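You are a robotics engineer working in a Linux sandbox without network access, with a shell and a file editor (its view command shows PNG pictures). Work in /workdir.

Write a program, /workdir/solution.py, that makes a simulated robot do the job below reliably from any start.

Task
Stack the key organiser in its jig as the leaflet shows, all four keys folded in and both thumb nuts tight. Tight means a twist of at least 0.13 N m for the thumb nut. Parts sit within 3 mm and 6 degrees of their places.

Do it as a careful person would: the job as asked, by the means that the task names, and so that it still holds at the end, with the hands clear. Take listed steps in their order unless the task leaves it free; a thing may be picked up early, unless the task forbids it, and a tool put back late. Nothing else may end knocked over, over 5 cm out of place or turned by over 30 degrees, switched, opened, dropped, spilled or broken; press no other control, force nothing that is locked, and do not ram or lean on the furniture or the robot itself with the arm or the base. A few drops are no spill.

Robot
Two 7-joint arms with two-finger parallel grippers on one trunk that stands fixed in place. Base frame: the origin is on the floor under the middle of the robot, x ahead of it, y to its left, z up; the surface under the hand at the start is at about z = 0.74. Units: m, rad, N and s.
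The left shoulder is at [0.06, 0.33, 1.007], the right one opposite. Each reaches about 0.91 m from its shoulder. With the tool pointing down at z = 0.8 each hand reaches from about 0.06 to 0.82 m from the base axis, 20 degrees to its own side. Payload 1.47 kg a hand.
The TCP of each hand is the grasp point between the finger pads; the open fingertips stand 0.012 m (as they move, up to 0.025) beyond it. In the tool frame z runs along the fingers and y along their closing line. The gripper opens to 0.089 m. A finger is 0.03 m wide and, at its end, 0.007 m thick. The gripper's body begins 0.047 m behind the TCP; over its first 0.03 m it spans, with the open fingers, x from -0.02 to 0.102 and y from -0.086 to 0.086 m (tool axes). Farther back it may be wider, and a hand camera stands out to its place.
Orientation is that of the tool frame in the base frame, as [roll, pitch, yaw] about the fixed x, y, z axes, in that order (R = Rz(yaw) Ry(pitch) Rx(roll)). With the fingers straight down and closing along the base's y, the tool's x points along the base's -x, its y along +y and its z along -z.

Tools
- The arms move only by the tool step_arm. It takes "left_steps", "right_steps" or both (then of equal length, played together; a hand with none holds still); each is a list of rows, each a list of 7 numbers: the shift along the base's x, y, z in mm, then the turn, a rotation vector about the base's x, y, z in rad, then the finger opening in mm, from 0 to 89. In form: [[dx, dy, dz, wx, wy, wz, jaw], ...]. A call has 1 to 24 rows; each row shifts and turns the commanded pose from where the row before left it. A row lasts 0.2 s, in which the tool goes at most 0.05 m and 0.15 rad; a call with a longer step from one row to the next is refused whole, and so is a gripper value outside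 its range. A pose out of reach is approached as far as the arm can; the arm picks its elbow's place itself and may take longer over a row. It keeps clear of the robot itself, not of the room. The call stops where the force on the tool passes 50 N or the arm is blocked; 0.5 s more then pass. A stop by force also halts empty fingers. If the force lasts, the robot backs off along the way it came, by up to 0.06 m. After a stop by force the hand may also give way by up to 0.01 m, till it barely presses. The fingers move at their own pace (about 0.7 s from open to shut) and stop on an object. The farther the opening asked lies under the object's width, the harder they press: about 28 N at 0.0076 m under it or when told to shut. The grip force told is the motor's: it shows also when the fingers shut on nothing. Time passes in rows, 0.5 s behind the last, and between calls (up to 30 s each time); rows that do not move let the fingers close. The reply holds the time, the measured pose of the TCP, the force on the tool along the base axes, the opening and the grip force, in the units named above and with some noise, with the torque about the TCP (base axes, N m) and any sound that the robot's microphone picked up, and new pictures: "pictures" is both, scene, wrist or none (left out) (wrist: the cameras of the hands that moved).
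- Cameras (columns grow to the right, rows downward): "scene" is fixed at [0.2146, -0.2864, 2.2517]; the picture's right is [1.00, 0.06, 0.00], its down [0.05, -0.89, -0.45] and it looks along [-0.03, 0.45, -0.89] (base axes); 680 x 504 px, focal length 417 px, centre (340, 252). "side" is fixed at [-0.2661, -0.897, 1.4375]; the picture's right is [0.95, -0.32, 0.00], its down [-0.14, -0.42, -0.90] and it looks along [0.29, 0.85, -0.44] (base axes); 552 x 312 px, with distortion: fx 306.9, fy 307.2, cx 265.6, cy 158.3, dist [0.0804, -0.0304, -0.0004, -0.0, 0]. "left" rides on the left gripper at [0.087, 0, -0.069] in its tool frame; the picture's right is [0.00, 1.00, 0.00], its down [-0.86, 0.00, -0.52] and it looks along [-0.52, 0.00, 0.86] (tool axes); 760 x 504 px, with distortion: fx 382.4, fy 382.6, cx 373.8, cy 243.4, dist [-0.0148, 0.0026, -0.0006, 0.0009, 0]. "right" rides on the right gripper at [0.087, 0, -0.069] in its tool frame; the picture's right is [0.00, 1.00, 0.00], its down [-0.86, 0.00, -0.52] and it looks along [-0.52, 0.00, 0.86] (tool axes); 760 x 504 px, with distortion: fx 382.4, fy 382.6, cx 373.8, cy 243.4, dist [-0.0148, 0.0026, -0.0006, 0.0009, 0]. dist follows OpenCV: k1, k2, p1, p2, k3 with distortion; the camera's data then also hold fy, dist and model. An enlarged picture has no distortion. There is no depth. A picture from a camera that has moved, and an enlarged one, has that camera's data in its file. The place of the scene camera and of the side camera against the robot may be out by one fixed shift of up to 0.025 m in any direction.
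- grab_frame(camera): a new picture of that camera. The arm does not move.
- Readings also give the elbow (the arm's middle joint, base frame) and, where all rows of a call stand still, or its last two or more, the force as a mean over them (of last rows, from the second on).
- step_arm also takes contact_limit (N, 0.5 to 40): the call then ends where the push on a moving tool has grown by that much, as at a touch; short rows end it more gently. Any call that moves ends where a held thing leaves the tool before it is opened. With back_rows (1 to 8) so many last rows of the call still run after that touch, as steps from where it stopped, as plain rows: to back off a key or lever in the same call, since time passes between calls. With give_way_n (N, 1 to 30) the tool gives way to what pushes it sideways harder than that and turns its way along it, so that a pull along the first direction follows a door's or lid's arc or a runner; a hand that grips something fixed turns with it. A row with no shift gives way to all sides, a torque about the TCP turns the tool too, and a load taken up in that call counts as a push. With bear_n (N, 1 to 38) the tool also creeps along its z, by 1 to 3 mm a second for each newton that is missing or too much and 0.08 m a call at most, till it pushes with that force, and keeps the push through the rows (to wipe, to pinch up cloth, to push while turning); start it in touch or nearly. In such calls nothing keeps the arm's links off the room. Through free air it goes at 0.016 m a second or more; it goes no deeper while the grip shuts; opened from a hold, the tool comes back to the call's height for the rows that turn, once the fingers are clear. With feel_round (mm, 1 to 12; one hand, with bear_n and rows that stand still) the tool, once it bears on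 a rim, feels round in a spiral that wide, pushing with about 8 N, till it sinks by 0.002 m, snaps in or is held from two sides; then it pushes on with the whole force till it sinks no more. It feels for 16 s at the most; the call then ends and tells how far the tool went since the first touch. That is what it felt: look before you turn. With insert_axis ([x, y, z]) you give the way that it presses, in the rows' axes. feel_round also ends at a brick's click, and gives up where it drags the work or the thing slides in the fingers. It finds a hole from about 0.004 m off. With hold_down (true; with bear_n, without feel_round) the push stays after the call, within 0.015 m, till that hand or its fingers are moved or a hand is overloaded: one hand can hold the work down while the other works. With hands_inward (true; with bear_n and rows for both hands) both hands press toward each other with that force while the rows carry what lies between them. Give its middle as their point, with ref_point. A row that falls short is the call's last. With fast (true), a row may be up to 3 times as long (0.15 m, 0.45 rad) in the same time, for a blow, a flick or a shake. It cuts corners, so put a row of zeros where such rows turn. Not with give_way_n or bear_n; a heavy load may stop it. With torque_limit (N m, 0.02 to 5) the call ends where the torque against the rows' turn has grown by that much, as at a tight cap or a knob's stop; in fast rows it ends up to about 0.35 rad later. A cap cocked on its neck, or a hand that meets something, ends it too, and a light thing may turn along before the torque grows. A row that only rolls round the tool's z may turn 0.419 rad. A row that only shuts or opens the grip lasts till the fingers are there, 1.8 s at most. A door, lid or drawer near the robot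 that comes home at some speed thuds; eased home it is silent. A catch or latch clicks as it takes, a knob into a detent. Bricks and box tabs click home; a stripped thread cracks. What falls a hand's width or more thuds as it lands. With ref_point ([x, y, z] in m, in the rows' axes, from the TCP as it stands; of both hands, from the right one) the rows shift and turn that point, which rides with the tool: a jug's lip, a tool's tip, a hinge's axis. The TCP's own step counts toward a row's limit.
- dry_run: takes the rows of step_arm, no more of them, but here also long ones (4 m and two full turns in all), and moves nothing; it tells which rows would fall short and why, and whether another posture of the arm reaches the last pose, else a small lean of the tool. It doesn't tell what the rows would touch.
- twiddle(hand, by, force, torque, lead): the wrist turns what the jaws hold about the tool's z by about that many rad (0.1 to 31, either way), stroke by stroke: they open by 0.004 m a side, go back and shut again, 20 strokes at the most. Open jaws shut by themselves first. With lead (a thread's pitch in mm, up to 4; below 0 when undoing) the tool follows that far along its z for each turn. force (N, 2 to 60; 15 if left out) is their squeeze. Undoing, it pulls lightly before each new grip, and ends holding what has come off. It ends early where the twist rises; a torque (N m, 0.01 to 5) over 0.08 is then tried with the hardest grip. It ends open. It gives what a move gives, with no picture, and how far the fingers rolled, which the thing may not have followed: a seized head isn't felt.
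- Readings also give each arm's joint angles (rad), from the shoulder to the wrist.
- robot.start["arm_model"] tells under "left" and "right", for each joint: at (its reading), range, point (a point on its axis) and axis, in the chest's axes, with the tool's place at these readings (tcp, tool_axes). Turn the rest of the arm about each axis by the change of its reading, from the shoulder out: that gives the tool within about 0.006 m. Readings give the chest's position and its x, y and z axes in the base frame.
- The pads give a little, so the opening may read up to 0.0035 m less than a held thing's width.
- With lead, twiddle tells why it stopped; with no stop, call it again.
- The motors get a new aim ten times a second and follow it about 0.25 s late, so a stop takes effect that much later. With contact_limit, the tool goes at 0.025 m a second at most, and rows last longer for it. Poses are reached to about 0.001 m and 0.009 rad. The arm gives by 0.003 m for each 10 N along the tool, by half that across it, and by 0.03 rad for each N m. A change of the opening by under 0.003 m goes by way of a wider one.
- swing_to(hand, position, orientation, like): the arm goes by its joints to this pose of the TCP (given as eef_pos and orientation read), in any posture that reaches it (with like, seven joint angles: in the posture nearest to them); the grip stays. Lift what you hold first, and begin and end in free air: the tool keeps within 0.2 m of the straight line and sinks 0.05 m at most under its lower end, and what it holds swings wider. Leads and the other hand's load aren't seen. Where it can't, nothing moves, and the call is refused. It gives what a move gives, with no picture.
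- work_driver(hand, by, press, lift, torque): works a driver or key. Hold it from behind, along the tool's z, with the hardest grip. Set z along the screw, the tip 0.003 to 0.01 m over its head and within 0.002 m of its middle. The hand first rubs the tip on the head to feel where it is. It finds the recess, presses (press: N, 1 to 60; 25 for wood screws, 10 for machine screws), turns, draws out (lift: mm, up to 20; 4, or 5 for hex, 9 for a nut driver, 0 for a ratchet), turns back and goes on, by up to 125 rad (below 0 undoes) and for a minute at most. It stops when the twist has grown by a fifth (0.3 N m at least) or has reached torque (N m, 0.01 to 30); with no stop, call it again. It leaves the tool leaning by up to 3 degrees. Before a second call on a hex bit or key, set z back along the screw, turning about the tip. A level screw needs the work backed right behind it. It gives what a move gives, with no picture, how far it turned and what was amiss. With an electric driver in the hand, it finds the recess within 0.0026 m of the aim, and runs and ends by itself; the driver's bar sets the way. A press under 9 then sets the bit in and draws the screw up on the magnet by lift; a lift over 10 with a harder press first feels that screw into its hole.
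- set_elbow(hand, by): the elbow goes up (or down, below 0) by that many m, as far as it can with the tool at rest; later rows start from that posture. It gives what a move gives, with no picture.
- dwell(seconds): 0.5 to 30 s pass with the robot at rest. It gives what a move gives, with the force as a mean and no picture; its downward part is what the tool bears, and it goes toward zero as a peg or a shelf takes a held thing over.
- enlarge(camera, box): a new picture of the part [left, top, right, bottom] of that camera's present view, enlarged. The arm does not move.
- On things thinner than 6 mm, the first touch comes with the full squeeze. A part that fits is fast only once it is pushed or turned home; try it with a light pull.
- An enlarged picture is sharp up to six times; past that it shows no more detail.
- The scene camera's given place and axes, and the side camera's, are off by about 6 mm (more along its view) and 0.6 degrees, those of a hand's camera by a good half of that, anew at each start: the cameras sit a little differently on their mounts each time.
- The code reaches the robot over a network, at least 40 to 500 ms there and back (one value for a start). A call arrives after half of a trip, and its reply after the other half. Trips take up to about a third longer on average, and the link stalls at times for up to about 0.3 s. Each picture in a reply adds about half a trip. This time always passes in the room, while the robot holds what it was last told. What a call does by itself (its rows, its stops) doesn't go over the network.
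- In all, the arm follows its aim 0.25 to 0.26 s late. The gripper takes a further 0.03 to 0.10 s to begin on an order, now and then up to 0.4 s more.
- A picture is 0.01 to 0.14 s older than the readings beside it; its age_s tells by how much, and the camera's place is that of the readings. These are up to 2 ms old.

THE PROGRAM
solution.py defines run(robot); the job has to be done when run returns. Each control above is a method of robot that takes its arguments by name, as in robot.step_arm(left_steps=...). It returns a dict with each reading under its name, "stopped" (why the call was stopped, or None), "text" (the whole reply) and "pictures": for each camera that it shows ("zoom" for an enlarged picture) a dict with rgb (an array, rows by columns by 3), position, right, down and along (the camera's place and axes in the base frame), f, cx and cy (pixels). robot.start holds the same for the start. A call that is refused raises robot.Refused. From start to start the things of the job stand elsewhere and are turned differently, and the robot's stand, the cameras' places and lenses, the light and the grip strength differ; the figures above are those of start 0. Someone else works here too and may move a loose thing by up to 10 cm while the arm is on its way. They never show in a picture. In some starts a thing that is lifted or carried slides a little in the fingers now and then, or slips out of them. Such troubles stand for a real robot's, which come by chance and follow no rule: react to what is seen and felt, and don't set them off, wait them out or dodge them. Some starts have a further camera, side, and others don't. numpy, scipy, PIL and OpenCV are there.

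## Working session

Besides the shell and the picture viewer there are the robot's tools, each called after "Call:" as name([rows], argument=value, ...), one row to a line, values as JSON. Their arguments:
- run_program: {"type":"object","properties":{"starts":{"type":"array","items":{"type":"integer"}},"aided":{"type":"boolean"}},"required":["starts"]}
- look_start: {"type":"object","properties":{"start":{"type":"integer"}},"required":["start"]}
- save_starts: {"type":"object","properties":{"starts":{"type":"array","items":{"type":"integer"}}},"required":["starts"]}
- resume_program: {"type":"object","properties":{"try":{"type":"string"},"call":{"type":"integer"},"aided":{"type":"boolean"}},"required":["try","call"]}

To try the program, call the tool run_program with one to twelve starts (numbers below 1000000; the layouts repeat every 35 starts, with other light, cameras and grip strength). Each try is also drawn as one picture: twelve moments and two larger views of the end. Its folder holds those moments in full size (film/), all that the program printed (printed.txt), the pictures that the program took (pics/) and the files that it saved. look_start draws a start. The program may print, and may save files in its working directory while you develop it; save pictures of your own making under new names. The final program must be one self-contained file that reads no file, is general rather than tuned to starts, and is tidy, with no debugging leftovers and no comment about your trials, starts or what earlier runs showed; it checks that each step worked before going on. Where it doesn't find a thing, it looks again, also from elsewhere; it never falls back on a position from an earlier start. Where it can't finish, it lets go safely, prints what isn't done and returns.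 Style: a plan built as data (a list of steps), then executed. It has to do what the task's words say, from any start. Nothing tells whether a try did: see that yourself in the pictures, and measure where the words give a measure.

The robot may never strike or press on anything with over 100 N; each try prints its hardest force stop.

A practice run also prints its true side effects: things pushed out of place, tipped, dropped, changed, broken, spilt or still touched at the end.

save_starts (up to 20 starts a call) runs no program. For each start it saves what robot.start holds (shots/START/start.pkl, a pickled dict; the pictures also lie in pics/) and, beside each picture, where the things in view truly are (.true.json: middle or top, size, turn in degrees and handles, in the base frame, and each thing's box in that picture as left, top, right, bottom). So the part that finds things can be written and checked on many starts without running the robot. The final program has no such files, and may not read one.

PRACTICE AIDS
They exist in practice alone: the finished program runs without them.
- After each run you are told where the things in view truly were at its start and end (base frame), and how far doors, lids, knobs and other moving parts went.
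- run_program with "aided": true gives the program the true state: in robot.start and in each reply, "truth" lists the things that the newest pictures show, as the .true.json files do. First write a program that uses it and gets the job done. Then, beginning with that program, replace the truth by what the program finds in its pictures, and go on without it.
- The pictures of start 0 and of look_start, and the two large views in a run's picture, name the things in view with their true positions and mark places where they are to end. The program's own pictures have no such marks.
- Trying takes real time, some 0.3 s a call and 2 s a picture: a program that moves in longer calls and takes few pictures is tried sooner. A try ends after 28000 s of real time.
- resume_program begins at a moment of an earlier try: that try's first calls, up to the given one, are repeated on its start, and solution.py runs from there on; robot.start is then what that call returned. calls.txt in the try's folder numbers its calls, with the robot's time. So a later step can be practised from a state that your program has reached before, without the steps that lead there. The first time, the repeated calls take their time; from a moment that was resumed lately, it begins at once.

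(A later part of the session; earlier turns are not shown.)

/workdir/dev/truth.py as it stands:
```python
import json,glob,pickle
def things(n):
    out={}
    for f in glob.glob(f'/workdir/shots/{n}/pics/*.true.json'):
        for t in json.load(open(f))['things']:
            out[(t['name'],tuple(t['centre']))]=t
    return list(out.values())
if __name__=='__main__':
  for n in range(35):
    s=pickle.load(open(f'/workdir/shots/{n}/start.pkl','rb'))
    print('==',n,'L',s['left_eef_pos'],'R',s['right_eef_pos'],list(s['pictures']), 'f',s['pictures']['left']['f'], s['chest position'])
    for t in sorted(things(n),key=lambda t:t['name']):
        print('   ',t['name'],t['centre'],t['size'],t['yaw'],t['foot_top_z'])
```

View /workdir/dev/sheet_left0.png

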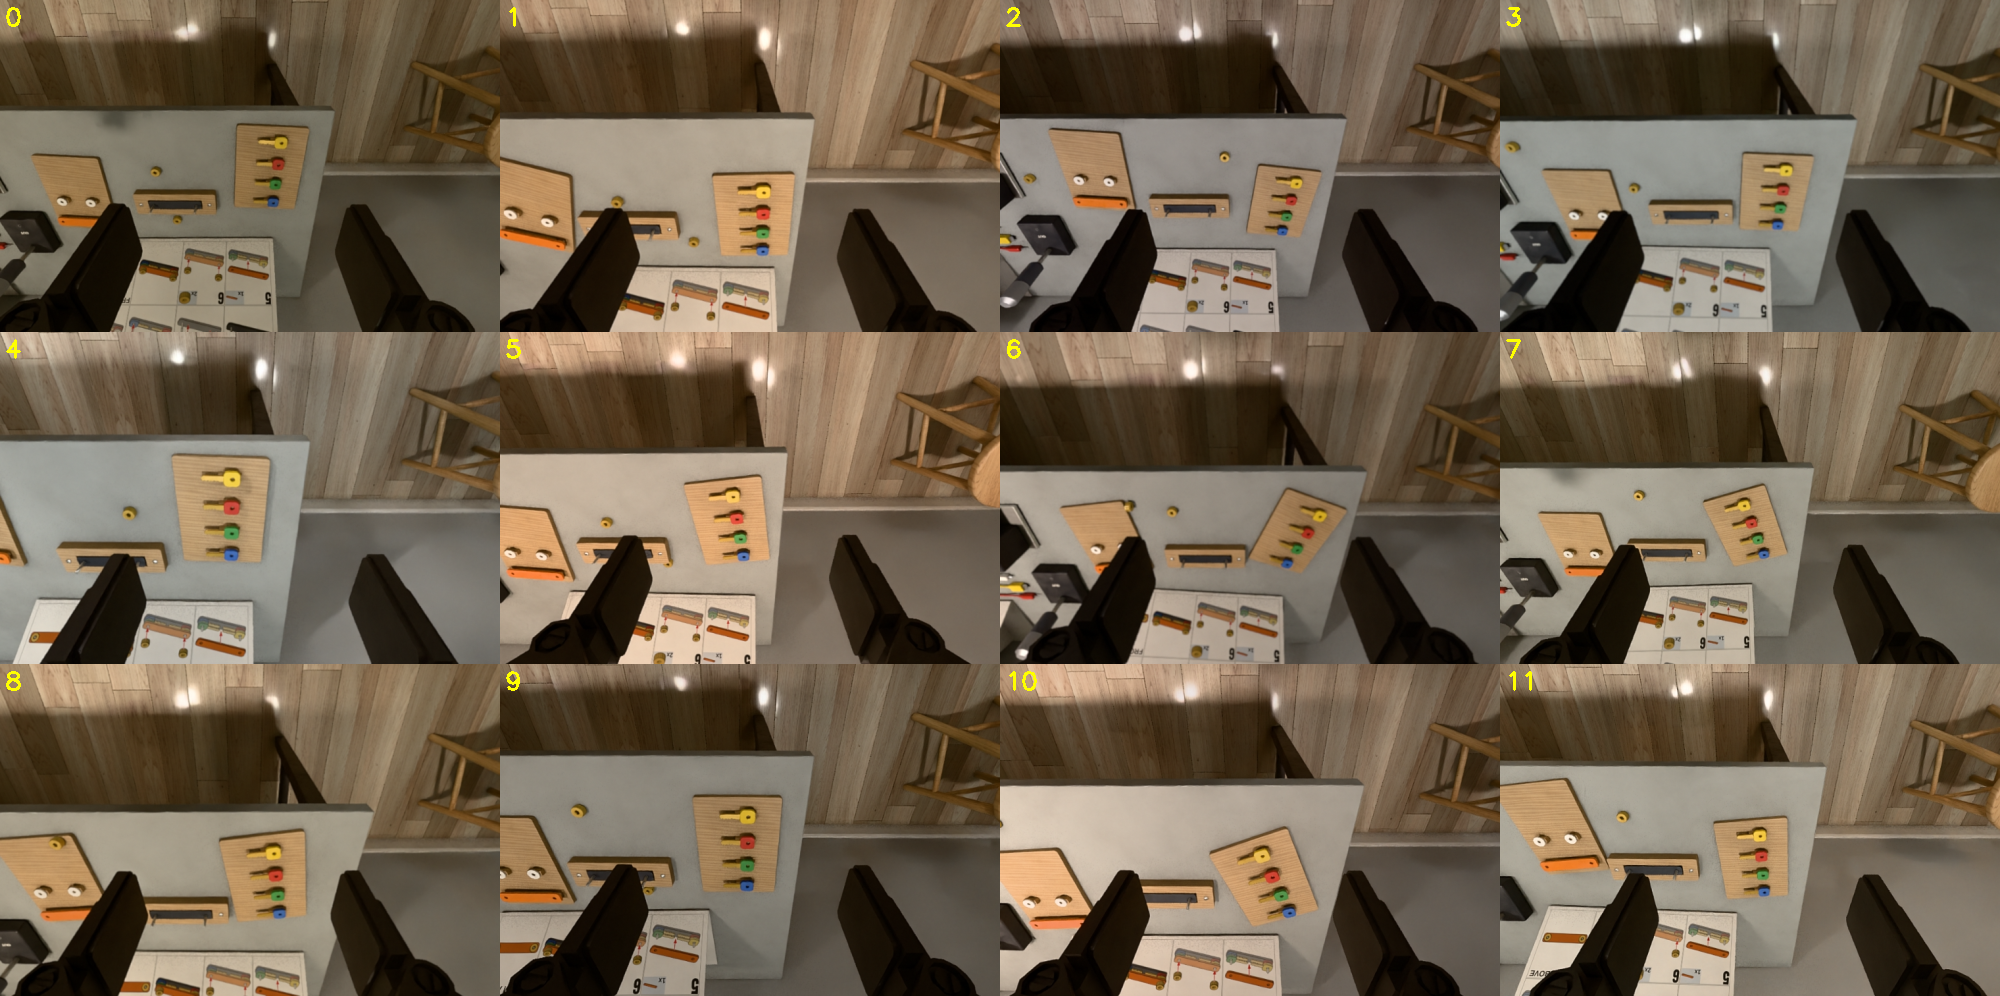

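```bash
cd /workdir && cat > dev/summ.py <<'EOF'
import sys; sys.path.insert(0,'dev')
from truth import *
for n in range(35):
    s=pickle.load(open(f'/workdir/shots/{n}/start.pkl','rb'))
    T=things(n)
    g=lambda nm:[t for t in T if t['name']==nm]
    f=lambda t:'(%d,%d %d)'%(t['centre'][0]*1000,t['centre'][1]*1000,t['yaw'])
    print(n,'jig',*[f(t) for t in g('bottom bar')],'blue',*[f(t) for t in g('blue key')],'yel',*[f(t) for t in g('yellow key')],'bar',*[f(t) for t in g('orange top bar')],'nuts',*['(%d,%d,%d t%s)'%(*[1000*c for c in t['centre']],t['tilt']) for t in g('thumb nut')],'R',[int(1000*c) for c in s['right_eef_pos']],'side' in s['pictures'], round(s['pictures']['left']['f']),round(s['pictures']['right']['f']))
EOF
python3 dev/summ.py
cat > solution.py <<'EOF'
import numpy as np
def run(robot):
    r=robot.enlarge(camera='side',box=[410,90,530,200])
    r=robot.enlarge(camera='scene',box=[490,275,630,440])
    print(r['text'])
    # left hand: look at leaflet
    p=np.array(robot.start['left_eef_pos'])
    d=(np.array([0.60,0.07,1.05])-p)*1000
    r=robot.step_arm(right_steps=[[-10,-20,5,0,0,0,89]]*8)
    r=robot.step_arm(left_steps=[[*(d/8),0,-0.06,0,89]]*8,pictures='both')
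    print(r['text'])
    r=robot.enlarge(camera='left',box=[190,0,570,252])
    r=robot.enlarge(camera='left',box=[190,126,570,378])
    print(r['text'])
EOF
```

```text
0 jig (680,65 -90) blue (671,255 -93) yel (533,261 -93) bar (731,-146 -93) nuts (735,59,745 t0) (605,34,745 t0) R [479, -132, 998] True 382 382
1 jig (680,-35 -90) blue (734,188 -89) yel (596,185 -89) bar (709,-220 -108) nuts (726,73,745 t0) (629,-47,745 t0) R [426, -181, 1068] True 382 382
2 jig (680,115 -90) blue (746,305 -97) yel (609,323 -97) bar (663,-74 -94) nuts (610,-213,745 t0) (557,195,745 t0) R [450, -107, 1017] True 382 382
3 jig (680,115 -90) blue (708,279 -93) yel (570,286 -93) bar (738,-99 -91) nuts (527,-195,745 t0) (620,6,745 t0) R [440, -141, 1047] True 382 382
4 jig (680,65 -90) blue (663,248 -92) yel (526,252 -92) bar (667,-159 -98) nuts (739,46,745 t0) (592,111,745 t0) R [364, -144, 1093] True 382 382
5 jig (680,-35 -90) blue (688,183 -83) yel (551,167 -83) bar (739,-234 -96) nuts (718,43,745 t0) (614,-54,745 t0) R [341, -615, 1014] True 382 382
6 jig blue (737,277 -112) yel (609,328 -112) bar (757,-77 -83) nuts (614,58,745 t0) (600,-21,748 t90) R [438, -147, 1015] True 382 382
7 jig (680,-35 -90) blue (688,167 -72) yel (557,124 -72) bar (741,-229 -91) nuts (537,-70,745 t0) (706,-132,745 t0) R [478, -308, 1035] True 382 382
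8 jig (730,15 -90) blue (729,177 -82) yel (593,159 -82) bar (730,-183 -85) nuts (797,-87,745 t0) (575,-152,753 t0) R [421, -191, 1061] True 382 382
9 jig (680,65 -90) blue (701,265 -90) yel (563,265 -90) bar (735,-114 -90) nuts (562,26,745 t0) (726,100,745 t0) R [382, -84, 1095] True 382 382
10 jig (680,15 -90) blue (720,220 -68) yel (593,167 -68) bar (751,-197 -86) nuts (739,-70,745 t0) (539,-224,745 t0) R [428, -175, 1080] True 382 382
11 jig (680,-35 -90) blue (737,165 -84) yel (599,152 -84) bar (667,-194 -84) nuts (565,-344,745 t0) (569,-73,745 t0) R [433, -161, 1011] True 382 382
12 jig (730,115 -90) blue (753,271 -93) yel (616,277 -93) bar (786,-90 -90) nuts (583,-72,745 t0) (608,33,745 t0) R [481, -112, 1026] True 382 382
13 jig (680,65 -90) blue (726,222 -101) yel (591,248 -101) bar (736,-140 -90) nuts (798,-204,745 t0) (518,-7,745 t0) R [430, -170, 1037] True 382 382
14 jig (680,-35 -90) blue (699,121 -111) yel (570,170 -111) bar (662,-218 -90) nuts (562,-325,745 t0) (724,-43,745 t0) R [401, -230, 1066] True 382 382
15 jig (680,165 -90) blue (733,340 -91) yel (595,342 -91) bar (673,6 -86) nuts (554,215,745 t0) (617,154,745 t0) R [459, -53, 1008] True 382 382
16 jig (730,115 -90) blue (766,314 -68) yel (638,262 -68) bar (740,-78 -103) nuts (819,-53,745 t0) (660,76,745 t0) R [438, -148, 1053] True 382 382
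17 jig (680,115 -90) blue (701,339 -89) yel (563,337 -89) bar (721,-103 -90) nuts (527,132,745 t0) (727,22,745 t0) R [439, -146, 1064] True 382 382
18 jig (680,15 -90) blue (747,182 -97) yel (610,199 -97) bar (704,-147 -72) nuts (615,68,745 t0) (607,1,745 t0) R [578, -225, 992] True 382 382
19 jig (680,-35 -90) blue (695,177 -86) yel (558,168 -86) bar (687,-209 -86) nuts (596,-54,745 t0) (734,-113,745 t0) R [415, -204, 1031] True 382 382
20 jig blue (726,257 -72) yel (595,215 -72) bar (741,-156 -94) nuts (542,-25,745 t0) (576,67,745 t0) R [464, -650, 994] True 382 382
21 jig (680,65 -90) blue (695,253 -89) yel (557,251 -89) bar (749,-110 -90) nuts (512,53,745 t0) (580,9,745 t0) R [431, -168, 1006] True 382 382
22 jig blue (788,205 -70) yel (658,157 -70) bar (736,-202 -88) nuts (620,-41,745 t0) (562,-24,745 t0) R [350, -605, 1092] True 382 382
23 jig (680,-35 -90) blue (743,129 -91) yel (605,130 -91) bar (701,-191 -72) nuts (573,22,745 t0) (717,-64,745 t0) R [430, -169, 1035] True 382 382
24 jig (680,-35 -90) blue (751,172 -91) yel (613,173 -91) bar (736,-212 -89) nuts (548,-302,745 t0) (529,-66,745 t0) R [430, -170, 1066] True 382 382
25 jig (680,15 -90) blue (699,224 -81) yel (563,202 -81) bar (668,-137 -92) nuts (731,-79,745 t0) (580,-21,745 t0) R [440, -142, 1033] True 382 382
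26 jig blue (734,190 -93) yel (597,198 -93) bar (732,-194 -91) nuts (880,-191,745 t0) (597,-189,753 t0) R [401, -229, 1071] True 382 382
27 jig blue (735,278 -80) yel (599,255 -80) bar (718,-63 -93) nuts (793,-122,745 t0) (682,119,745 t0) R [376, -106, 1097] True 382 382
28 jig (680,65 -90) blue (726,278 -87) yel (589,270 -87) bar (736,-140 -90) nuts (588,-59,745 t0) (657,-252,745 t0) R [417, -200, 1041] True 382 382
29 jig (680,-35 -90) blue (737,112 -105) yel (604,147 -105) bar (737,-209 -99) nuts (567,-44,745 t0) (542,-186,745 t0) R [428, -176, 1038] True 382 382
30 jig (680,65 -90) blue (704,240 -81) yel (567,218 -81) bar (736,-140 -90) nuts (542,-93,745 t0) (758,37,745 t0) R [528, -219, 991] True 382 382
31 jig blue (399,582 -47) yel (298,488 -47) bar (652,303 -45) nuts (695,403,745 t0) (536,484,745 t0) R [390, 29, 1050] True 382 382
32 jig blue (770,324 -95) yel (632,336 -95) bar (733,-85 -87) nuts (612,-126,753 t0) (684,-210,745 t0) R [437, -153, 996] True 382 382
33 jig (680,65 -90) blue (705,271 -90) yel (567,271 -90) bar (750,-128 -104) nuts (587,137,745 t0) (643,-243,745 t0) R [452, -665, 1073] True 382 382
34 jig (680,165 -90) blue (739,370 -90) yel (601,370 -90) bar (697,-56 -90) nuts (583,265,745 t0) (575,111,745 t0) R [388, -45, 1086] True 382 382
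```

Call:
run_program(starts=[0], aided=true)

```text
start 0: the program ran to its end; ended at 5 s after 6 calls; force stops 0; side effects: none; picture: runs/003_start0/film.png
truly, at the start (base frame, m): red key middle [0.579, 0.259, 0.758], turned -93.0 degrees; blue key middle [0.671, 0.255, 0.758], turned -93.0 degrees; yellow key middle [0.533, 0.261, 0.758], turned -93.0 degrees; green key middle [0.625, 0.257, 0.758], turned -93.0 degrees; white spacer middle [0.677, -0.113, 0.757], turned -93.0 degrees; white spacer middle [0.673, -0.173, 0.757], turned -93.0 degrees; orange top bar middle [0.731, -0.146, 0.758], turned -93.0 degrees; thumb nut middle [0.735, 0.059, 0.745], turned -5.0 degrees; thumb nut middle [0.605, 0.034, 0.745], turned -11.0 degrees; ribbed beech board middle [0.665, -0.143, 0.748], turned -93.0 degrees; camera middle [0.605, -0.355, 0.781], turned -90.0 degrees; bottom bar middle [0.68, 0.065, 0.768], turned -90.0 degrees; ribbed beech board middle [0.602, 0.258, 0.748], turned -93.0 degrees; microphone middle [0.77, -0.285, 0.82], turned -90.0 degrees
truly, at the end (base frame, m): blue key middle [0.671, 0.255, 0.758], turned -93.0 degrees; green key middle [0.625, 0.257, 0.758], turned -93.0 degrees; white spacer middle [0.677, -0.113, 0.757], turned -93.0 degrees; white spacer middle [0.673, -0.173, 0.757], turned -93.0 degrees; orange top bar middle [0.731, -0.146, 0.758], turned -93.0 degrees; thumb nut middle [0.735, 0.059, 0.745], turned -5.0 degrees; thumb nut middle [0.605, 0.034, 0.745], turned -11.0 degrees; bottom bar middle [0.68, 0.065, 0.768], turned -90.0 degrees; camera middle [0.605, -0.355, 0.781], turned -90.0 degrees; ribbed beech board middle [0.602, 0.258, 0.748], turned -93.0 degrees; leaflet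 middle [0.891, 0.068, 0.873], turned -89.0 degrees; ribbed beech board middle [0.665, -0.143, 0.748], turned -93.0 degrees
3.05 times; it has an f, cx and cy of its own
clock: 4.5
left_eef_pos: [0.5995, 0.0718, 1.0496]
left_orientation: [3.139, 0.477, -3.141]
left_wrist_force: [0.1, -0.2, -0.1]
left_wrist_torque: [0.03, 0.01, -0.01]
left_finger_gap: 0.089
left_gripper_force: 0.1
left_joint angles: [0.672, 0.101, -0.168, 1.84, -0.295, 0.801, -2.47]
left_elbow: [0.1293, 0.2872, 1.2935]
right_eef_pos: [0.3995, -0.292, 1.0383]
right_orientation: [-3.141, 0.002, -3.142]
right_wrist_force: [0.2, 0.8, 0.4]
right_wrist_torque: [-0.03, 0.04, -0.01]
right_finger_gap: 0.0889
right_gripper_force: 0.0
right_joint angles: [0.234, -0.471, -0.098, 2.283, -0.047, 1.328, -2.985]
right_elbow: [-0.0229, -0.3538, 1.2919]
left joints allow a turn about the tool's z of: [0.524, -5.585]
chest position: [-0.0003, 0.0, 1.0069]
chest axes: [[1.0, 0.0, 0.0001], [0.0, 1.0, 0.0], [-0.0001, 0.0, 1.0]]
1.99 times; it has an f, cx and cy of its own
```

```bash
cd /workdir; ls -R runs/003_start0 | head -50; cat runs/003_start0/calls.txt
```

```text
runs/003_start0:
calls.txt
film
film.png
pics
printed.txt
solution.py

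runs/003_start0/film:
00_0s.png
01_0s.png
02_0s.png
03_5s.png
04_5s.png
05_5s.png
06_5s.png
07_5s.png
08_5s.png
09_5s.png
10_5s.png
11_5s.png

runs/003_start0/pics:
000_left.json
000_left.png
000_right.json
000_right.png
000_scene.json
000_scene.png
000_side.json
000_side.png
001_zoom.json
001_zoom.png
002_zoom.json
002_zoom.png
004_left.json
004_left.png
004_scene.json
004_scene.png
005_zoom.json
005_zoom.png
006_zoom.json
006_zoom.png
1 0.1 s enlarge
2 0.2 s enlarge
3 2.4 s step_arm
4 4.5 s step_arm
5 4.7 s enlarge
6 4.8 s enlarge
```

View /workdir/runs/003_start0/film.png

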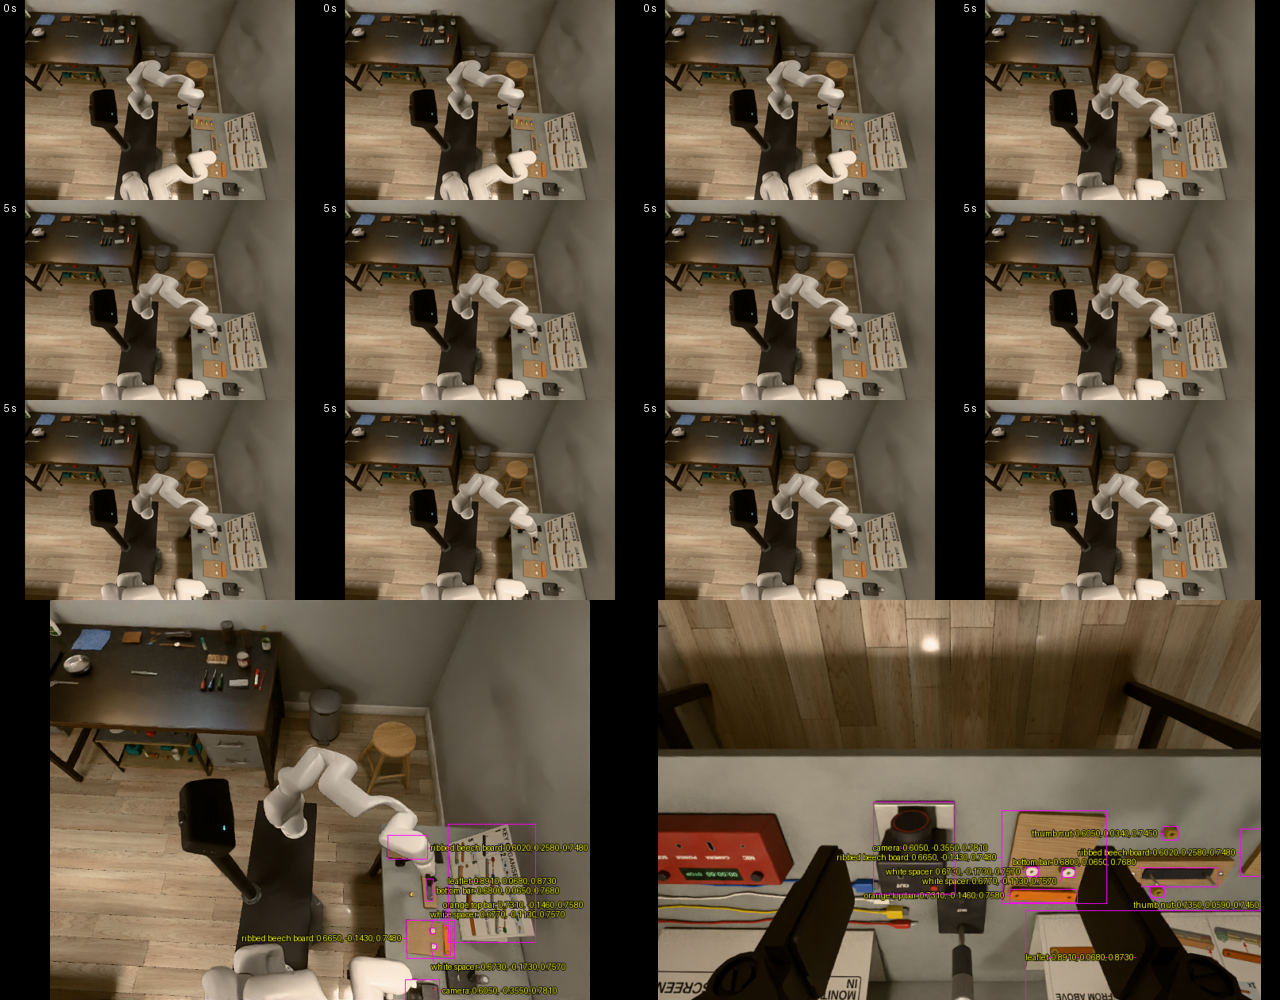

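```bash
cd /workdir && python3 -c "
import cv2,numpy as np
a=cv2.imread('runs/003_start0/pics/004_left.png')[::-1,::-1]
b=cv2.imread('runs/003_start0/pics/006_zoom.png')[::-1,::-1]
c=cv2.imread('runs/003_start0/pics/002_zoom.png'); d=cv2.imread('runs/003_start0/pics/001_zoom.png')
print(a.shape,b.shape,c.shape,d.shape)
cv2.imwrite('dev/v.png',np.hstack([a,b]))
"; cat runs/003_start0/pics/006_zoom.json
```

```text
(504, 760, 3) (505, 760, 3) (504, 680, 3) (315, 552, 3)
{"position": [0.4897, 0.0733, 1.0703], "right": [-0.0011, 1.0, 0.0012], "down": [0.5223, -0.0004, 0.8528], "along": [0.8528, 0.0015, -0.5222], "f": 760.6, "cx": 368.0, "cy": 234.7, "age_s": 0.041}Traceback (most recent call last):
  File "<string>", line 7, in <module>
    cv2.imwrite('dev/v.png',np.hstack([a,b]))
                            ~~~~~~~~~^^^^^^^
    return _nx.concatenate(arrs, 1, dtype=dtype, casting=casting)
           ~~~~~~~~~~~~~~~^^^^^^^^^^^^^^^^^^^^^^^^^^^^^^^^^^^^^^^
ValueError: all the input array dimensions except for the concatenation axis must match exactly, but along dimension 0, the array at index 0 has size 504 and the array at index 1 has size 505
```

View /workdir/dev/v.png

```text
The path /workdir/dev/v.png does not exist. Please provide a valid path.
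```

View /workdir/runs/003_start0/pics/002_zoom.png

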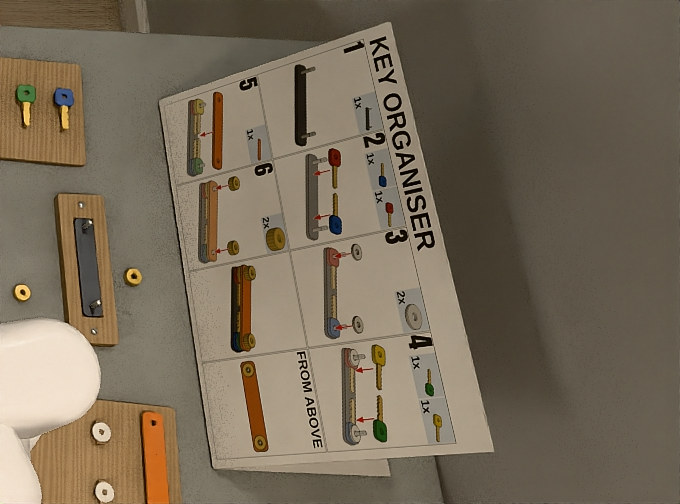

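```bash
cd /workdir && python3 -c "
import cv2,numpy as np
a=cv2.imread('runs/003_start0/pics/004_left.png')[::-1,::-1]
b=cv2.imread('runs/003_start0/pics/006_zoom.png')[::-1,::-1][:504]
cv2.imwrite('dev/v.png',np.hstack([a,b]))
"
```

```text
(no output)
```

View /workdir/dev/v.png

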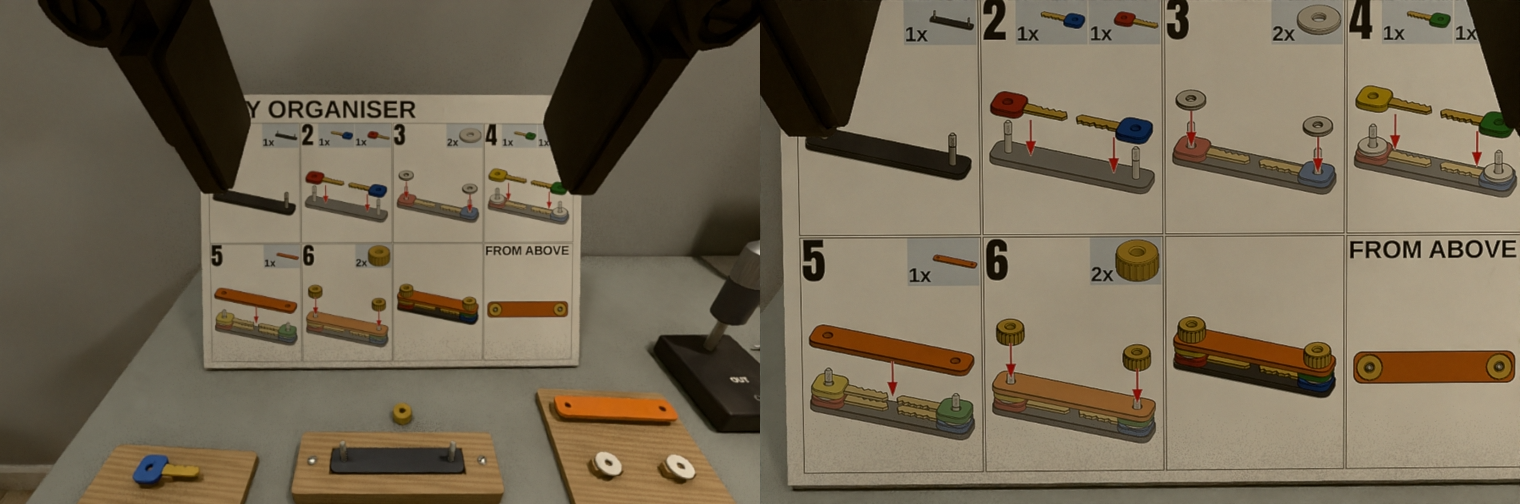

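```bash
cd /workdir && python3 -c "
import cv2,numpy as np,pickle
ims=[]
for n in range(36):
    s=pickle.load(open(f'shots/{n%35}/start.pkl','rb'))
    p=s['pictures']['scene']
    # top-down rectification
    xs=np.linspace(1.1,0.25,340); ys=np.linspace(0.75,-0.55,520)
    X,Y=np.meshgrid(xs,ys,indexing='ij')
    P=np.stack([X,Y,0*X+0.75],-1)-p['position']
    z=P@p['along']; u=p['cx']+p['f']*(P@p['right'])/z; v=p['cy']+p['f']*(P@p['down'])/z
    im=cv2.remap(p['rgb'][...,::-1].copy(),u.astype('f'),v.astype('f'),cv2.INTER_CUBIC)
    cv2.putText(im,str(n),(5,25),0,0.8,(0,255,255),2)
    ims.append(im)
    print(n,p['position'],p['f'])
for k in range(3):
    cv2.imwrite(f'dev/v{k}.png',np.vstack([np.hstack(ims[k*12+i*4:k*12+i*4+4]) for i in range(3)]))
"
```

```text
0 [ 0.2146 -0.2864  2.2517] 417.4
1 [ 0.6114 -0.8257  1.3869] 610.9
2 [ 0.1891 -0.5416  2.067 ] 486.2
3 [ 0.8141 -0.2289  1.9889] 353.1
4 [ 0.5747 -0.8147  1.2446] 598.3
5 [-0.1189 -0.7915  2.2446] 503.4
6 [ 0.8154 -1.0316  1.3885] 692.4
7 [ 0.4981 -0.9152  1.375 ] 570.2
8 [ 0.6706 -0.8334  1.2299] 607.4
9 [ 0.3207 -0.3483  2.1601] 408.1
10 [ 0.019  -0.4302  2.2175] 439.3
11 [ 0.3857 -1.1068  2.0119] 631.0
12 [ 0.565  -0.7558  1.3517] 545.9
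13 [ 0.8902 -1.0666  1.2845] 692.4
14 [ 0.872  -0.9073  1.9478] 566.7
15 [ 0.4505 -0.2508  2.0736] 400.4
16 [ 0.5271 -0.4438  1.9702] 426.0
17 [ 0.714  -0.6044  2.2046] 477.9
18 [ 0.7558 -1.0081  1.6685] 692.4
19 [ 0.8924 -0.3173  1.8984] 360.2
20 [ 0.2073 -0.9927  2.0099] 606.6
21 [ 0.3409 -0.3809  2.1133] 414.8
22 [ 0.8034 -1.0897  1.2874] 686.7
23 [-0.0596 -0.4775  2.1972] 409.4
24 [ 0.8508 -0.4351  1.8825] 381.0
25 [ 0.7055 -0.1752  2.1117] 356.2
26 [ 0.4778 -0.9354  1.2356] 526.3
27 [ 0.5846 -0.7372  1.3585] 555.6
28 [ 0.861  -1.0977  1.3115] 692.4
29 [ 0.3629 -0.3763  2.2334] 381.0
30 [ 0.6633 -0.7876  1.2446] 646.4
31 [ 0.2657 -0.4661  2.2036] 402.6
32 [ 0.6726 -0.7243  1.5223] 542.2
33 [ 0.7795 -0.7399  2.0277] 500.4
34 [0.7988 0.3134 2.2895] 354.5
35 [ 0.2146 -0.2864  2.2517] 417.4
```

View /workdir/dev/v2.png

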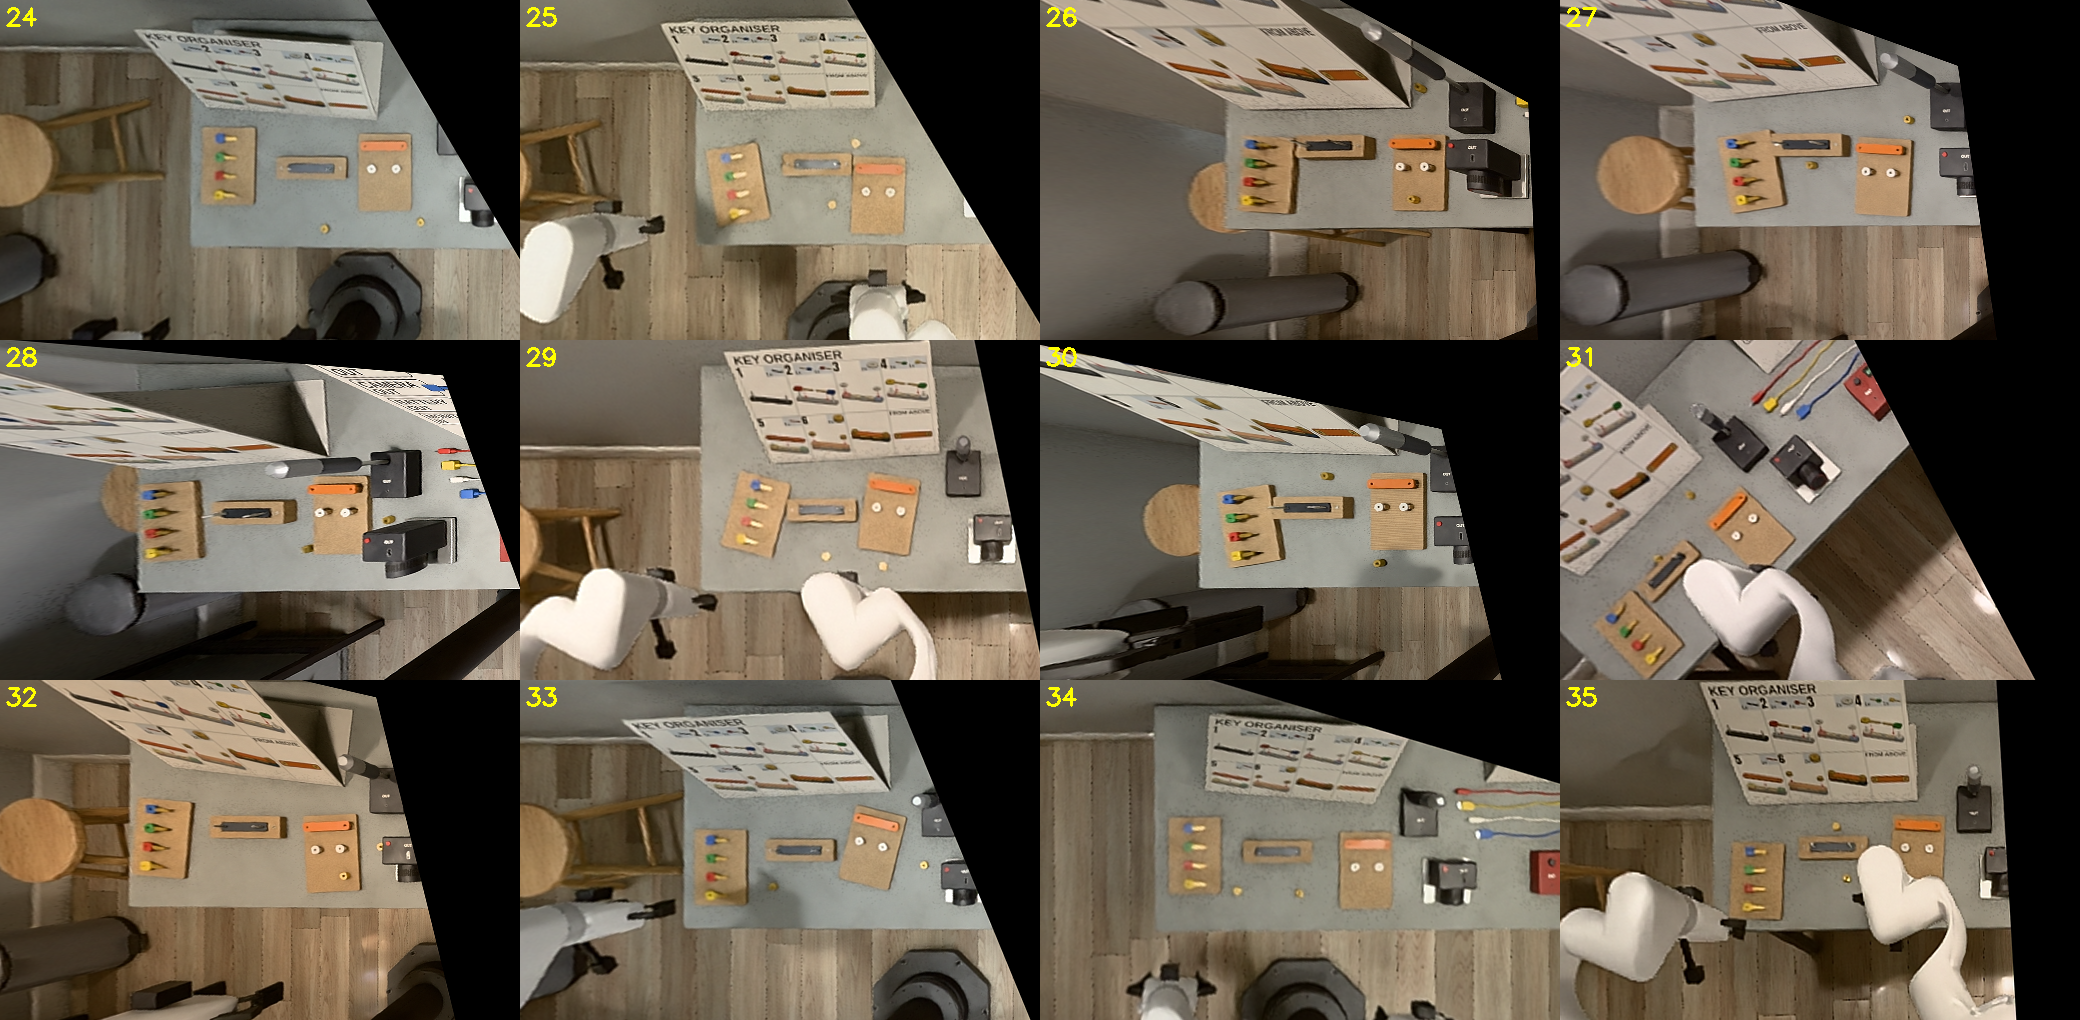

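```bash
cd /workdir && cat > dev/lib0.py <<'EOF'
import numpy as np, pickle, cv2
from scipy.spatial.transform import Rotation as Rot
DOWN=np.diag([-1.,1,-1])
def Rz(a): return Rot.from_euler('z',a).as_matrix()
LOG=[]
class Arm:
    def __init__(s,robot,side):
        s.robot=robot; s.side=side; s.r=robot.start; s.jaw=89; s.yaw=0.
    @property
    def p(s): return np.array(s.r[s.side+'_eef_pos'])
    @property
    def R(s): return Rot.from_euler('xyz',s.r[s.side+'_orientation']).as_matrix()
    @property
    def F(s): return np.array(s.r[s.side+'_wrist_force'])
    def rows(s,rows,**k):
        s.r=s.robot.step_arm(**{s.side+'_steps':[[float(x) for x in r] for r in rows]},**k)
        if s.r['stopped']: print('STOPPED',s.r['stopped'])
        return s.r
    def say(s,tag=''):
        r=s.r
        print(tag,'t',r['clock'],'p',r[s.side+'_eef_pos'],'o',r[s.side+'_orientation'],'F',r[s.side+'_wrist_force'],'T',r[s.side+'_wrist_torque'],'gap',r[s.side+'_finger_gap'],r[s.side+'_gripper_force'],'q',r[s.side+'_joint angles'])
    def go(s,p,yaw=None,jaw=None,tilt=None,step=40,fine=0,**k):
        if jaw is not None: s.jaw=jaw
        if yaw is None: yaw=s.yaw
        Rt=Rz(yaw)@DOWN
        if tilt is not None: Rt=Rt@Rot.from_rotvec(tilt).as_matrix()
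        dy=yaw-s.yaw
        d=(np.array(p)-s.p)*1000
        w2=Rot.from_matrix(Rt@(Rz(dy)@s.R).T).as_rotvec()
        n=int(max(1,np.ceil(np.linalg.norm(d)/step),np.ceil(np.hypot(dy,np.linalg.norm(w2))/0.14)))
        rows=[];Rp=s.R
        for i in range(1,n+1):
            Rn=Rz(dy*(i/n-1))@Rot.from_rotvec(w2*i/n).as_matrix()@Rz(dy)@s.R
            rows.append([*(d/n),*Rot.from_matrix(Rn@Rp.T).as_rotvec(),s.jaw]);Rp=Rn
        for i in range(0,n,24): s.rows(rows[i:i+24],**k)
        s.yaw=yaw
        print('  err',np.round((s.p-p)*1000,2),np.round(Rot.from_matrix(s.R@Rt.T).as_rotvec(),4))
        for i in range(fine):
            s.rows([[*((np.array(p)-s.p)*1000),*Rot.from_matrix(Rt@s.R.T).as_rotvec(),s.jaw]])
            print('   fine',np.round((s.p-p)*1000,2),np.round(Rot.from_matrix(s.R@Rt.T).as_rotvec(),4))
    def shot(s,tag,at=None,zoom=3):
        if at is None:
            r=s.robot.grab_frame(camera=s.side); pic=r['pictures'][s.side]
        else:
            c=s.R.T@(np.array(at)-s.p)-[0.087,0,-0.069]
            x,y,z=c[1],c@[-0.856,0,-0.517],c@[-0.517,0,0.856]
            u,v=373.8+382.4*x/z,243.4+382.4*y/z
            w,h=380/zoom,252/zoom
            u=np.clip(u,w,760-w);v=np.clip(v,h,504-h)
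            r=s.robot.enlarge(camera=s.side,box=[int(u-w),int(v-h),int(u+w),int(v+h)]); pic=r['pictures']['zoom']
        s.r=r
        LOG.append(dict(tag=tag,p=s.p,R=s.R,pic=pic,gap=r[s.side+'_finger_gap'],truth=r.get('truth')))
        cv2.imwrite(f's{len(LOG)-1:02d}_{tag}.png',pic['rgb'][...,::-1])
        pickle.dump(LOG,open('log.pkl','wb'))
        return r
EOF
cat dev/lib0.py > solution.py; cat >> solution.py <<'EOF'
def run(robot):
    R=Arm(robot,'right'); L=Arm(robot,'left')
    R.go([0.35,-0.40,1.05])
    L.r=R.r
    print(robot.start['truth'][:2] if isinstance(robot.start['truth'],list) else robot.start['truth'])
    L.go([0.68,0.065,0.85],fine=3); L.say()
    L.shot('jig0'); L.shot('jig0z',[0.68,0.065,0.76],2.2); L.shot('postL',[0.68,0.11,0.77],6)
    L.go([0.68,0.11,0.83],np.pi/2,fine=3); L.say()
    L.shot('jig90'); L.shot('jig90z',[0.68,0.11,0.77],5)
    L.go([0.625,0.272,0.82],np.pi/2,fine=2); L.say()
    L.shot('key90'); L.shot('key90z',[0.625,0.26,0.758],4)
    L.go([0.625,0.272,0.82],0,fine=2); L.say()
    L.shot('key0'); L.shot('key0z',[0.625,0.26,0.758],4)
    for j in (60,40,30,22,18,0):
        L.rows([[0,0,0,0,0,0,j]]); L.say(j); L.shot('jaw%d'%j)
    L.go([0.677,-0.113,0.85],0,jaw=89,fine=2); L.say()
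    L.shot('sp0'); L.shot('sp0z',[0.677,-0.113,0.758],6); L.shot('bar0z',[0.731,-0.146,0.758],2.5)
    L.go([0.605,0.034,0.82],0,jaw=89,fine=2); L.say()
    L.shot('nut0'); L.shot('nut0z',[0.605,0.034,0.745],6)
    L.go([0.6,0.11,0.9],np.pi,fine=1); L.say()
    L.go([0.68,0.11,0.83],1.5*np.pi,fine=2); L.say()
    L.shot('jig270'); L.shot('jig270z',[0.68,0.11,0.77],5)
    print(L.r['text'])
EOF
```

```text
(no output)
```

Call:
run_program(starts=[0], aided=true)

```text
start 0: the program crashed; ended at 8 s after 6 calls; force stops 0; side effects: none; picture: runs/004_start0/film.png
truly, at the start (base frame, m): red key middle [0.579, 0.259, 0.758], turned -93.0 degrees; blue key middle [0.671, 0.255, 0.758], turned -93.0 degrees; yellow key middle [0.533, 0.261, 0.758], turned -93.0 degrees; green key middle [0.625, 0.257, 0.758], turned -93.0 degrees; white spacer middle [0.677, -0.113, 0.757], turned -93.0 degrees; white spacer middle [0.673, -0.173, 0.757], turned -93.0 degrees; orange top bar middle [0.731, -0.146, 0.758], turned -93.0 degrees; thumb nut middle [0.735, 0.059, 0.745], turned -5.0 degrees; thumb nut middle [0.605, 0.034, 0.745], turned -11.0 degrees; ribbed beech board middle [0.665, -0.143, 0.748], turned -93.0 degrees; camera middle [0.605, -0.355, 0.781], turned -90.0 degrees; bottom bar middle [0.68, 0.065, 0.768], turned -90.0 degrees; ribbed beech board middle [0.602, 0.258, 0.748], turned -93.0 degrees; microphone middle [0.77, -0.285, 0.82], turned -90.0 degrees
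truly, at the end (base frame, m): blue key middle [0.671, 0.255, 0.758], turned -93.0 degrees; green key middle [0.625, 0.257, 0.758], turned -93.0 degrees; white spacer middle [0.677, -0.113, 0.757], turned -93.0 degrees; white spacer middle [0.673, -0.173, 0.757], turned -93.0 degrees; orange top bar middle [0.731, -0.146, 0.758], turned -93.0 degrees; thumb nut middle [0.735, 0.059, 0.745], turned -5.0 degrees; thumb nut middle [0.605, 0.034, 0.745], turned -11.0 degrees; bottom bar middle [0.68, 0.065, 0.768], turned -90.0 degrees; leaflet middle [0.891, 0.068, 0.873], turned -89.0 degrees; ribbed beech board middle [0.602, 0.258, 0.748], turned -93.0 degrees; ribbed beech board middle [0.665, -0.143, 0.748], turned -93.0 degrees; microphone middle [0.77, -0.285, 0.82], turned -90.0 degrees; camera middle [0.605, -0.355, 0.781], turned -90.0 degrees
  err [ 0.4  0.6 -0.6] [-0.0006 -0.002  -0.0004]
[{'name': 'red key', 'centre': [0.579, 0.259, 0.758], 'size': [0.052, 0.022, 0.005], 'yaw': -93.0, 'tilt': 0, 'foot_top_z': [0.756, 0.761]}, {'name': 'blue key', 'centre': [0.671, 0.255, 0.758], 'size': [0.052, 0.022, 0.005], 'yaw': -93.0, 'tilt': 0, 'foot_top_z': [0.756, 0.761]}]
  err [-0.2 -0.5 -0.2] [-0.0006 -0.      0.0006]
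   fine [-0.4  0.4  0.3] [-0.0006 -0.      0.0006]
   fine [ 0.7  0.2 -0.8] [-0.0006 -0.      0.0006]
   fine [-0.2  0.1  0.5] [-0.0006 -0.      0.0006]
 t 8.0 p [0.6798, 0.0651, 0.8505] o [-3.141, 0.0, -3.141] F [0.1, -0.2, -0.6] T [0.0, 0.03, 0.01] gap 0.089 0.0 q [0.522, 0.848, -0.195, 1.143, 0.159, 1.164, -2.813]
Traceback (most recent call last):
  File "solution.py", line 62, in run
    L.shot('jig0'); L.shot('jig0z',[0.68,0.065,0.76],2.2); L.shot('postL',[0.68,0.11,0.77],6)
    ~~~~~~^^^^^^^^
  File "solution.py", line 52, in shot
    LOG.append(dict(tag=tag,p=s.p,R=s.R,pic=pic,gap=r[s.side+'_finger_gap'],truth=r.get('truth')))
                              ^^^
  File "solution.py", line 10, in p
    def p(s): return np.array(s.r[s.side+'_eef_pos'])
                              ~~~^^^^^^^^^^^^^^^^^^^
KeyError: 'left_eef_pos'
```

```bash
cd /workdir && python3 - <<'EOF'
s=open('dev/lib0.py').read()
s=s.replace("        s.r=r\n        LOG","        if s.side+'_eef_pos' in r: s.r=r\n        LOG").replace("gap=r[s.side","gap=s.r[s.side")
open('dev/lib0.py','w').write(s)
t=open('solution.py').read()
t=t[t.index('def run'):]
t=t.replace("    L.shot('jig0');","""    for i in range(6):
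        L.rows([[0,0,0,0,0,0,89]]); L.say('still')
    for i in range(3):
        L.r=robot.dwell(seconds=0.5); L.say('dwell')
    for i in range(6):
        L.rows([[0.3,0,0,0,0,0,89]]); L.say('x+.3')
    L.shot('jig0');""")
open('solution.py','w').write(s+t)
EOF
```

```text
(no output)
```

Call:
run_program(starts=[0], aided=true)

```text
start 0: the program crashed; ended at 44 s after 53 calls; force stops 0; side effects: none; picture: runs/005_start0/film.png
truly, at the start (base frame, m): red key middle [0.579, 0.259, 0.758], turned -93.0 degrees; blue key middle [0.671, 0.255, 0.758], turned -93.0 degrees; yellow key middle [0.533, 0.261, 0.758], turned -93.0 degrees; green key middle [0.625, 0.257, 0.758], turned -93.0 degrees; white spacer middle [0.677, -0.113, 0.757], turned -93.0 degrees; white spacer middle [0.673, -0.173, 0.757], turned -93.0 degrees; orange top bar middle [0.731, -0.146, 0.758], turned -93.0 degrees; thumb nut middle [0.735, 0.059, 0.745], turned -5.0 degrees; thumb nut middle [0.605, 0.034, 0.745], turned -11.0 degrees; ribbed beech board middle [0.665, -0.143, 0.748], turned -93.0 degrees; camera middle [0.605, -0.355, 0.781], turned -90.0 degrees; bottom bar middle [0.68, 0.065, 0.768], turned -90.0 degrees; ribbed beech board middle [0.602, 0.258, 0.748], turned -93.0 degrees; microphone middle [0.77, -0.285, 0.82], turned -90.0 degrees
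truly, at the end (base frame, m): red key middle [0.579, 0.259, 0.758], turned -93.0 degrees; blue key middle [0.671, 0.255, 0.758], turned -93.0 degrees; yellow key middle [0.533, 0.261, 0.758], turned -93.0 degrees; green key middle [0.625, 0.257, 0.758], turned -93.0 degrees; white spacer middle [0.677, -0.113, 0.757], turned -93.0 degrees; white spacer middle [0.673, -0.173, 0.757], turned -93.0 degrees; orange top bar middle [0.731, -0.146, 0.758], turned -93.0 degrees; thumb nut middle [0.735, 0.059, 0.745], turned -5.0 degrees; thumb nut middle [0.605, 0.034, 0.745], turned -11.0 degrees; ribbed beech board middle [0.665, -0.143, 0.748], turned -93.0 degrees; bottom bar middle [0.68, 0.065, 0.768], turned -90.0 degrees; leaflet middle [0.891, 0.068, 0.873], turned -89.0 degrees; microphone middle [0.77, -0.285, 0.82], turned -90.0 degrees; camera middle [0.605, -0.355, 0.781], turned -90.0 degrees; ribbed beech board middle [0.602, 0.258, 0.748], turned -93.0 degrees; yellow plug middle [0.79, -0.407, 0.746], turned 0.0 degrees
089 0.1 q [0.595, 0.574, -0.571, 1.801, 0.396, 0.88, -1.731]
  err [-1.   0.1  1. ] [ 0.0036 -0.002   0.0036]
   fine [0.8 0.2 0.1] [ 0.0036 -0.002   0.0056]
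   fine [-0.2  1.   0.2] [-0.0036 -0.003  -0.0016]
 t 34.5 p [0.6248, 0.273, 0.8202] o [-3.138, 0.003, 3.14] F [-0.3, 0.4, -0.2] T [-0.05, -0.07, 0.0] gap 0.089 0.0 q [0.122, 0.496, -0.024, 1.813, 0.021, 0.831, -3.058]
60 t 35.9 p [0.6254, 0.2715, 0.82] o [-3.136, 0.003, 3.14] F [0.1, 0.5, -0.1] T [-0.01, 0.03, -0.01] gap 0.06 0.1 q [0.122, 0.497, -0.024, 1.81, 0.023, 0.831, -3.058]
40 t 37.0 p [0.6254, 0.2715, 0.82] o [-3.136, 0.003, 3.14] F [0.2, 0.0, 0.6] T [-0.04, 0.02, -0.02] gap 0.0397 0.0 q [0.122, 0.497, -0.024, 1.81, 0.023, 0.831, -3.058]
30 t 38.1 p [0.6254, 0.2715, 0.82] o [-3.136, 0.003, 3.14] F [0.1, -0.6, -0.7] T [0.02, 0.02, 0.02] gap 0.0299 0.0 q [0.122, 0.497, -0.024, 1.81, 0.023, 0.831, -3.058]
22 t 39.2 p [0.6254, 0.2715, 0.82] o [-3.136, 0.003, 3.14] F [0.2, -1.0, -0.3] T [0.06, 0.01, 0.0] gap 0.0218 0.1 q [0.122, 0.497, -0.024, 1.81, 0.023, 0.831, -3.058]
18 t 40.5 p [0.6254, 0.2715, 0.82] o [-3.136, 0.003, 3.14] F [-0.2, 0.8, 0.4] T [0.02, 0.02, 0.02] gap 0.018 0.1 q [0.122, 0.497, -0.024, 1.81, 0.023, 0.831, -3.058]
0 t 41.6 p [0.6254, 0.2715, 0.82] o [-3.136, 0.003, 3.14] F [0.1, -0.5, 0.1] T [-0.03, -0.01, 0.01] gap 0.0001 21.8 q [0.122, 0.497, -0.024, 1.81, 0.023, 0.831, -3.058]
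  err [-9.1 60.3 -4.1] [ 0.0016  0.004  -0.0016]
Traceback (most recent call last):
  File "solution.py", line 77, in run
    L.go([0.677,-0.113,0.85],0,jaw=89,fine=2); L.say()
    ~~~~^^^^^^^^^^^^^^^^^^^^^^^^^^^^^^^^^^^^^
  File "solution.py", line 39, in go
    s.rows([[*((np.array(p)-s.p)*1000),*Rot.from_matrix(Rt@s.R.T).as_rotvec(),s.jaw]])
    ~~~~~~^^^^^^^^^^^^^^^^^^^^^^^^^^^^^^^^^^^^^^^^^^^^^^^^^^^^^^^^^^^^^^^^^^^^^^^^^^^^
  File "solution.py", line 16, in rows
    s.r=s.robot.step_arm(**{s.side+'_steps':[[float(x) for x in r] for r in rows]},**k)
        ~~~~~~~~~~~~~~~~^^^^^^^^^^^^^^^^^^^^^^^^^^^^^^^^^^^^^^^^^^^^^^^^^^^^^^^^^^^^^^^
Refused: row 1 steps farther than a row can; nothing moved
```

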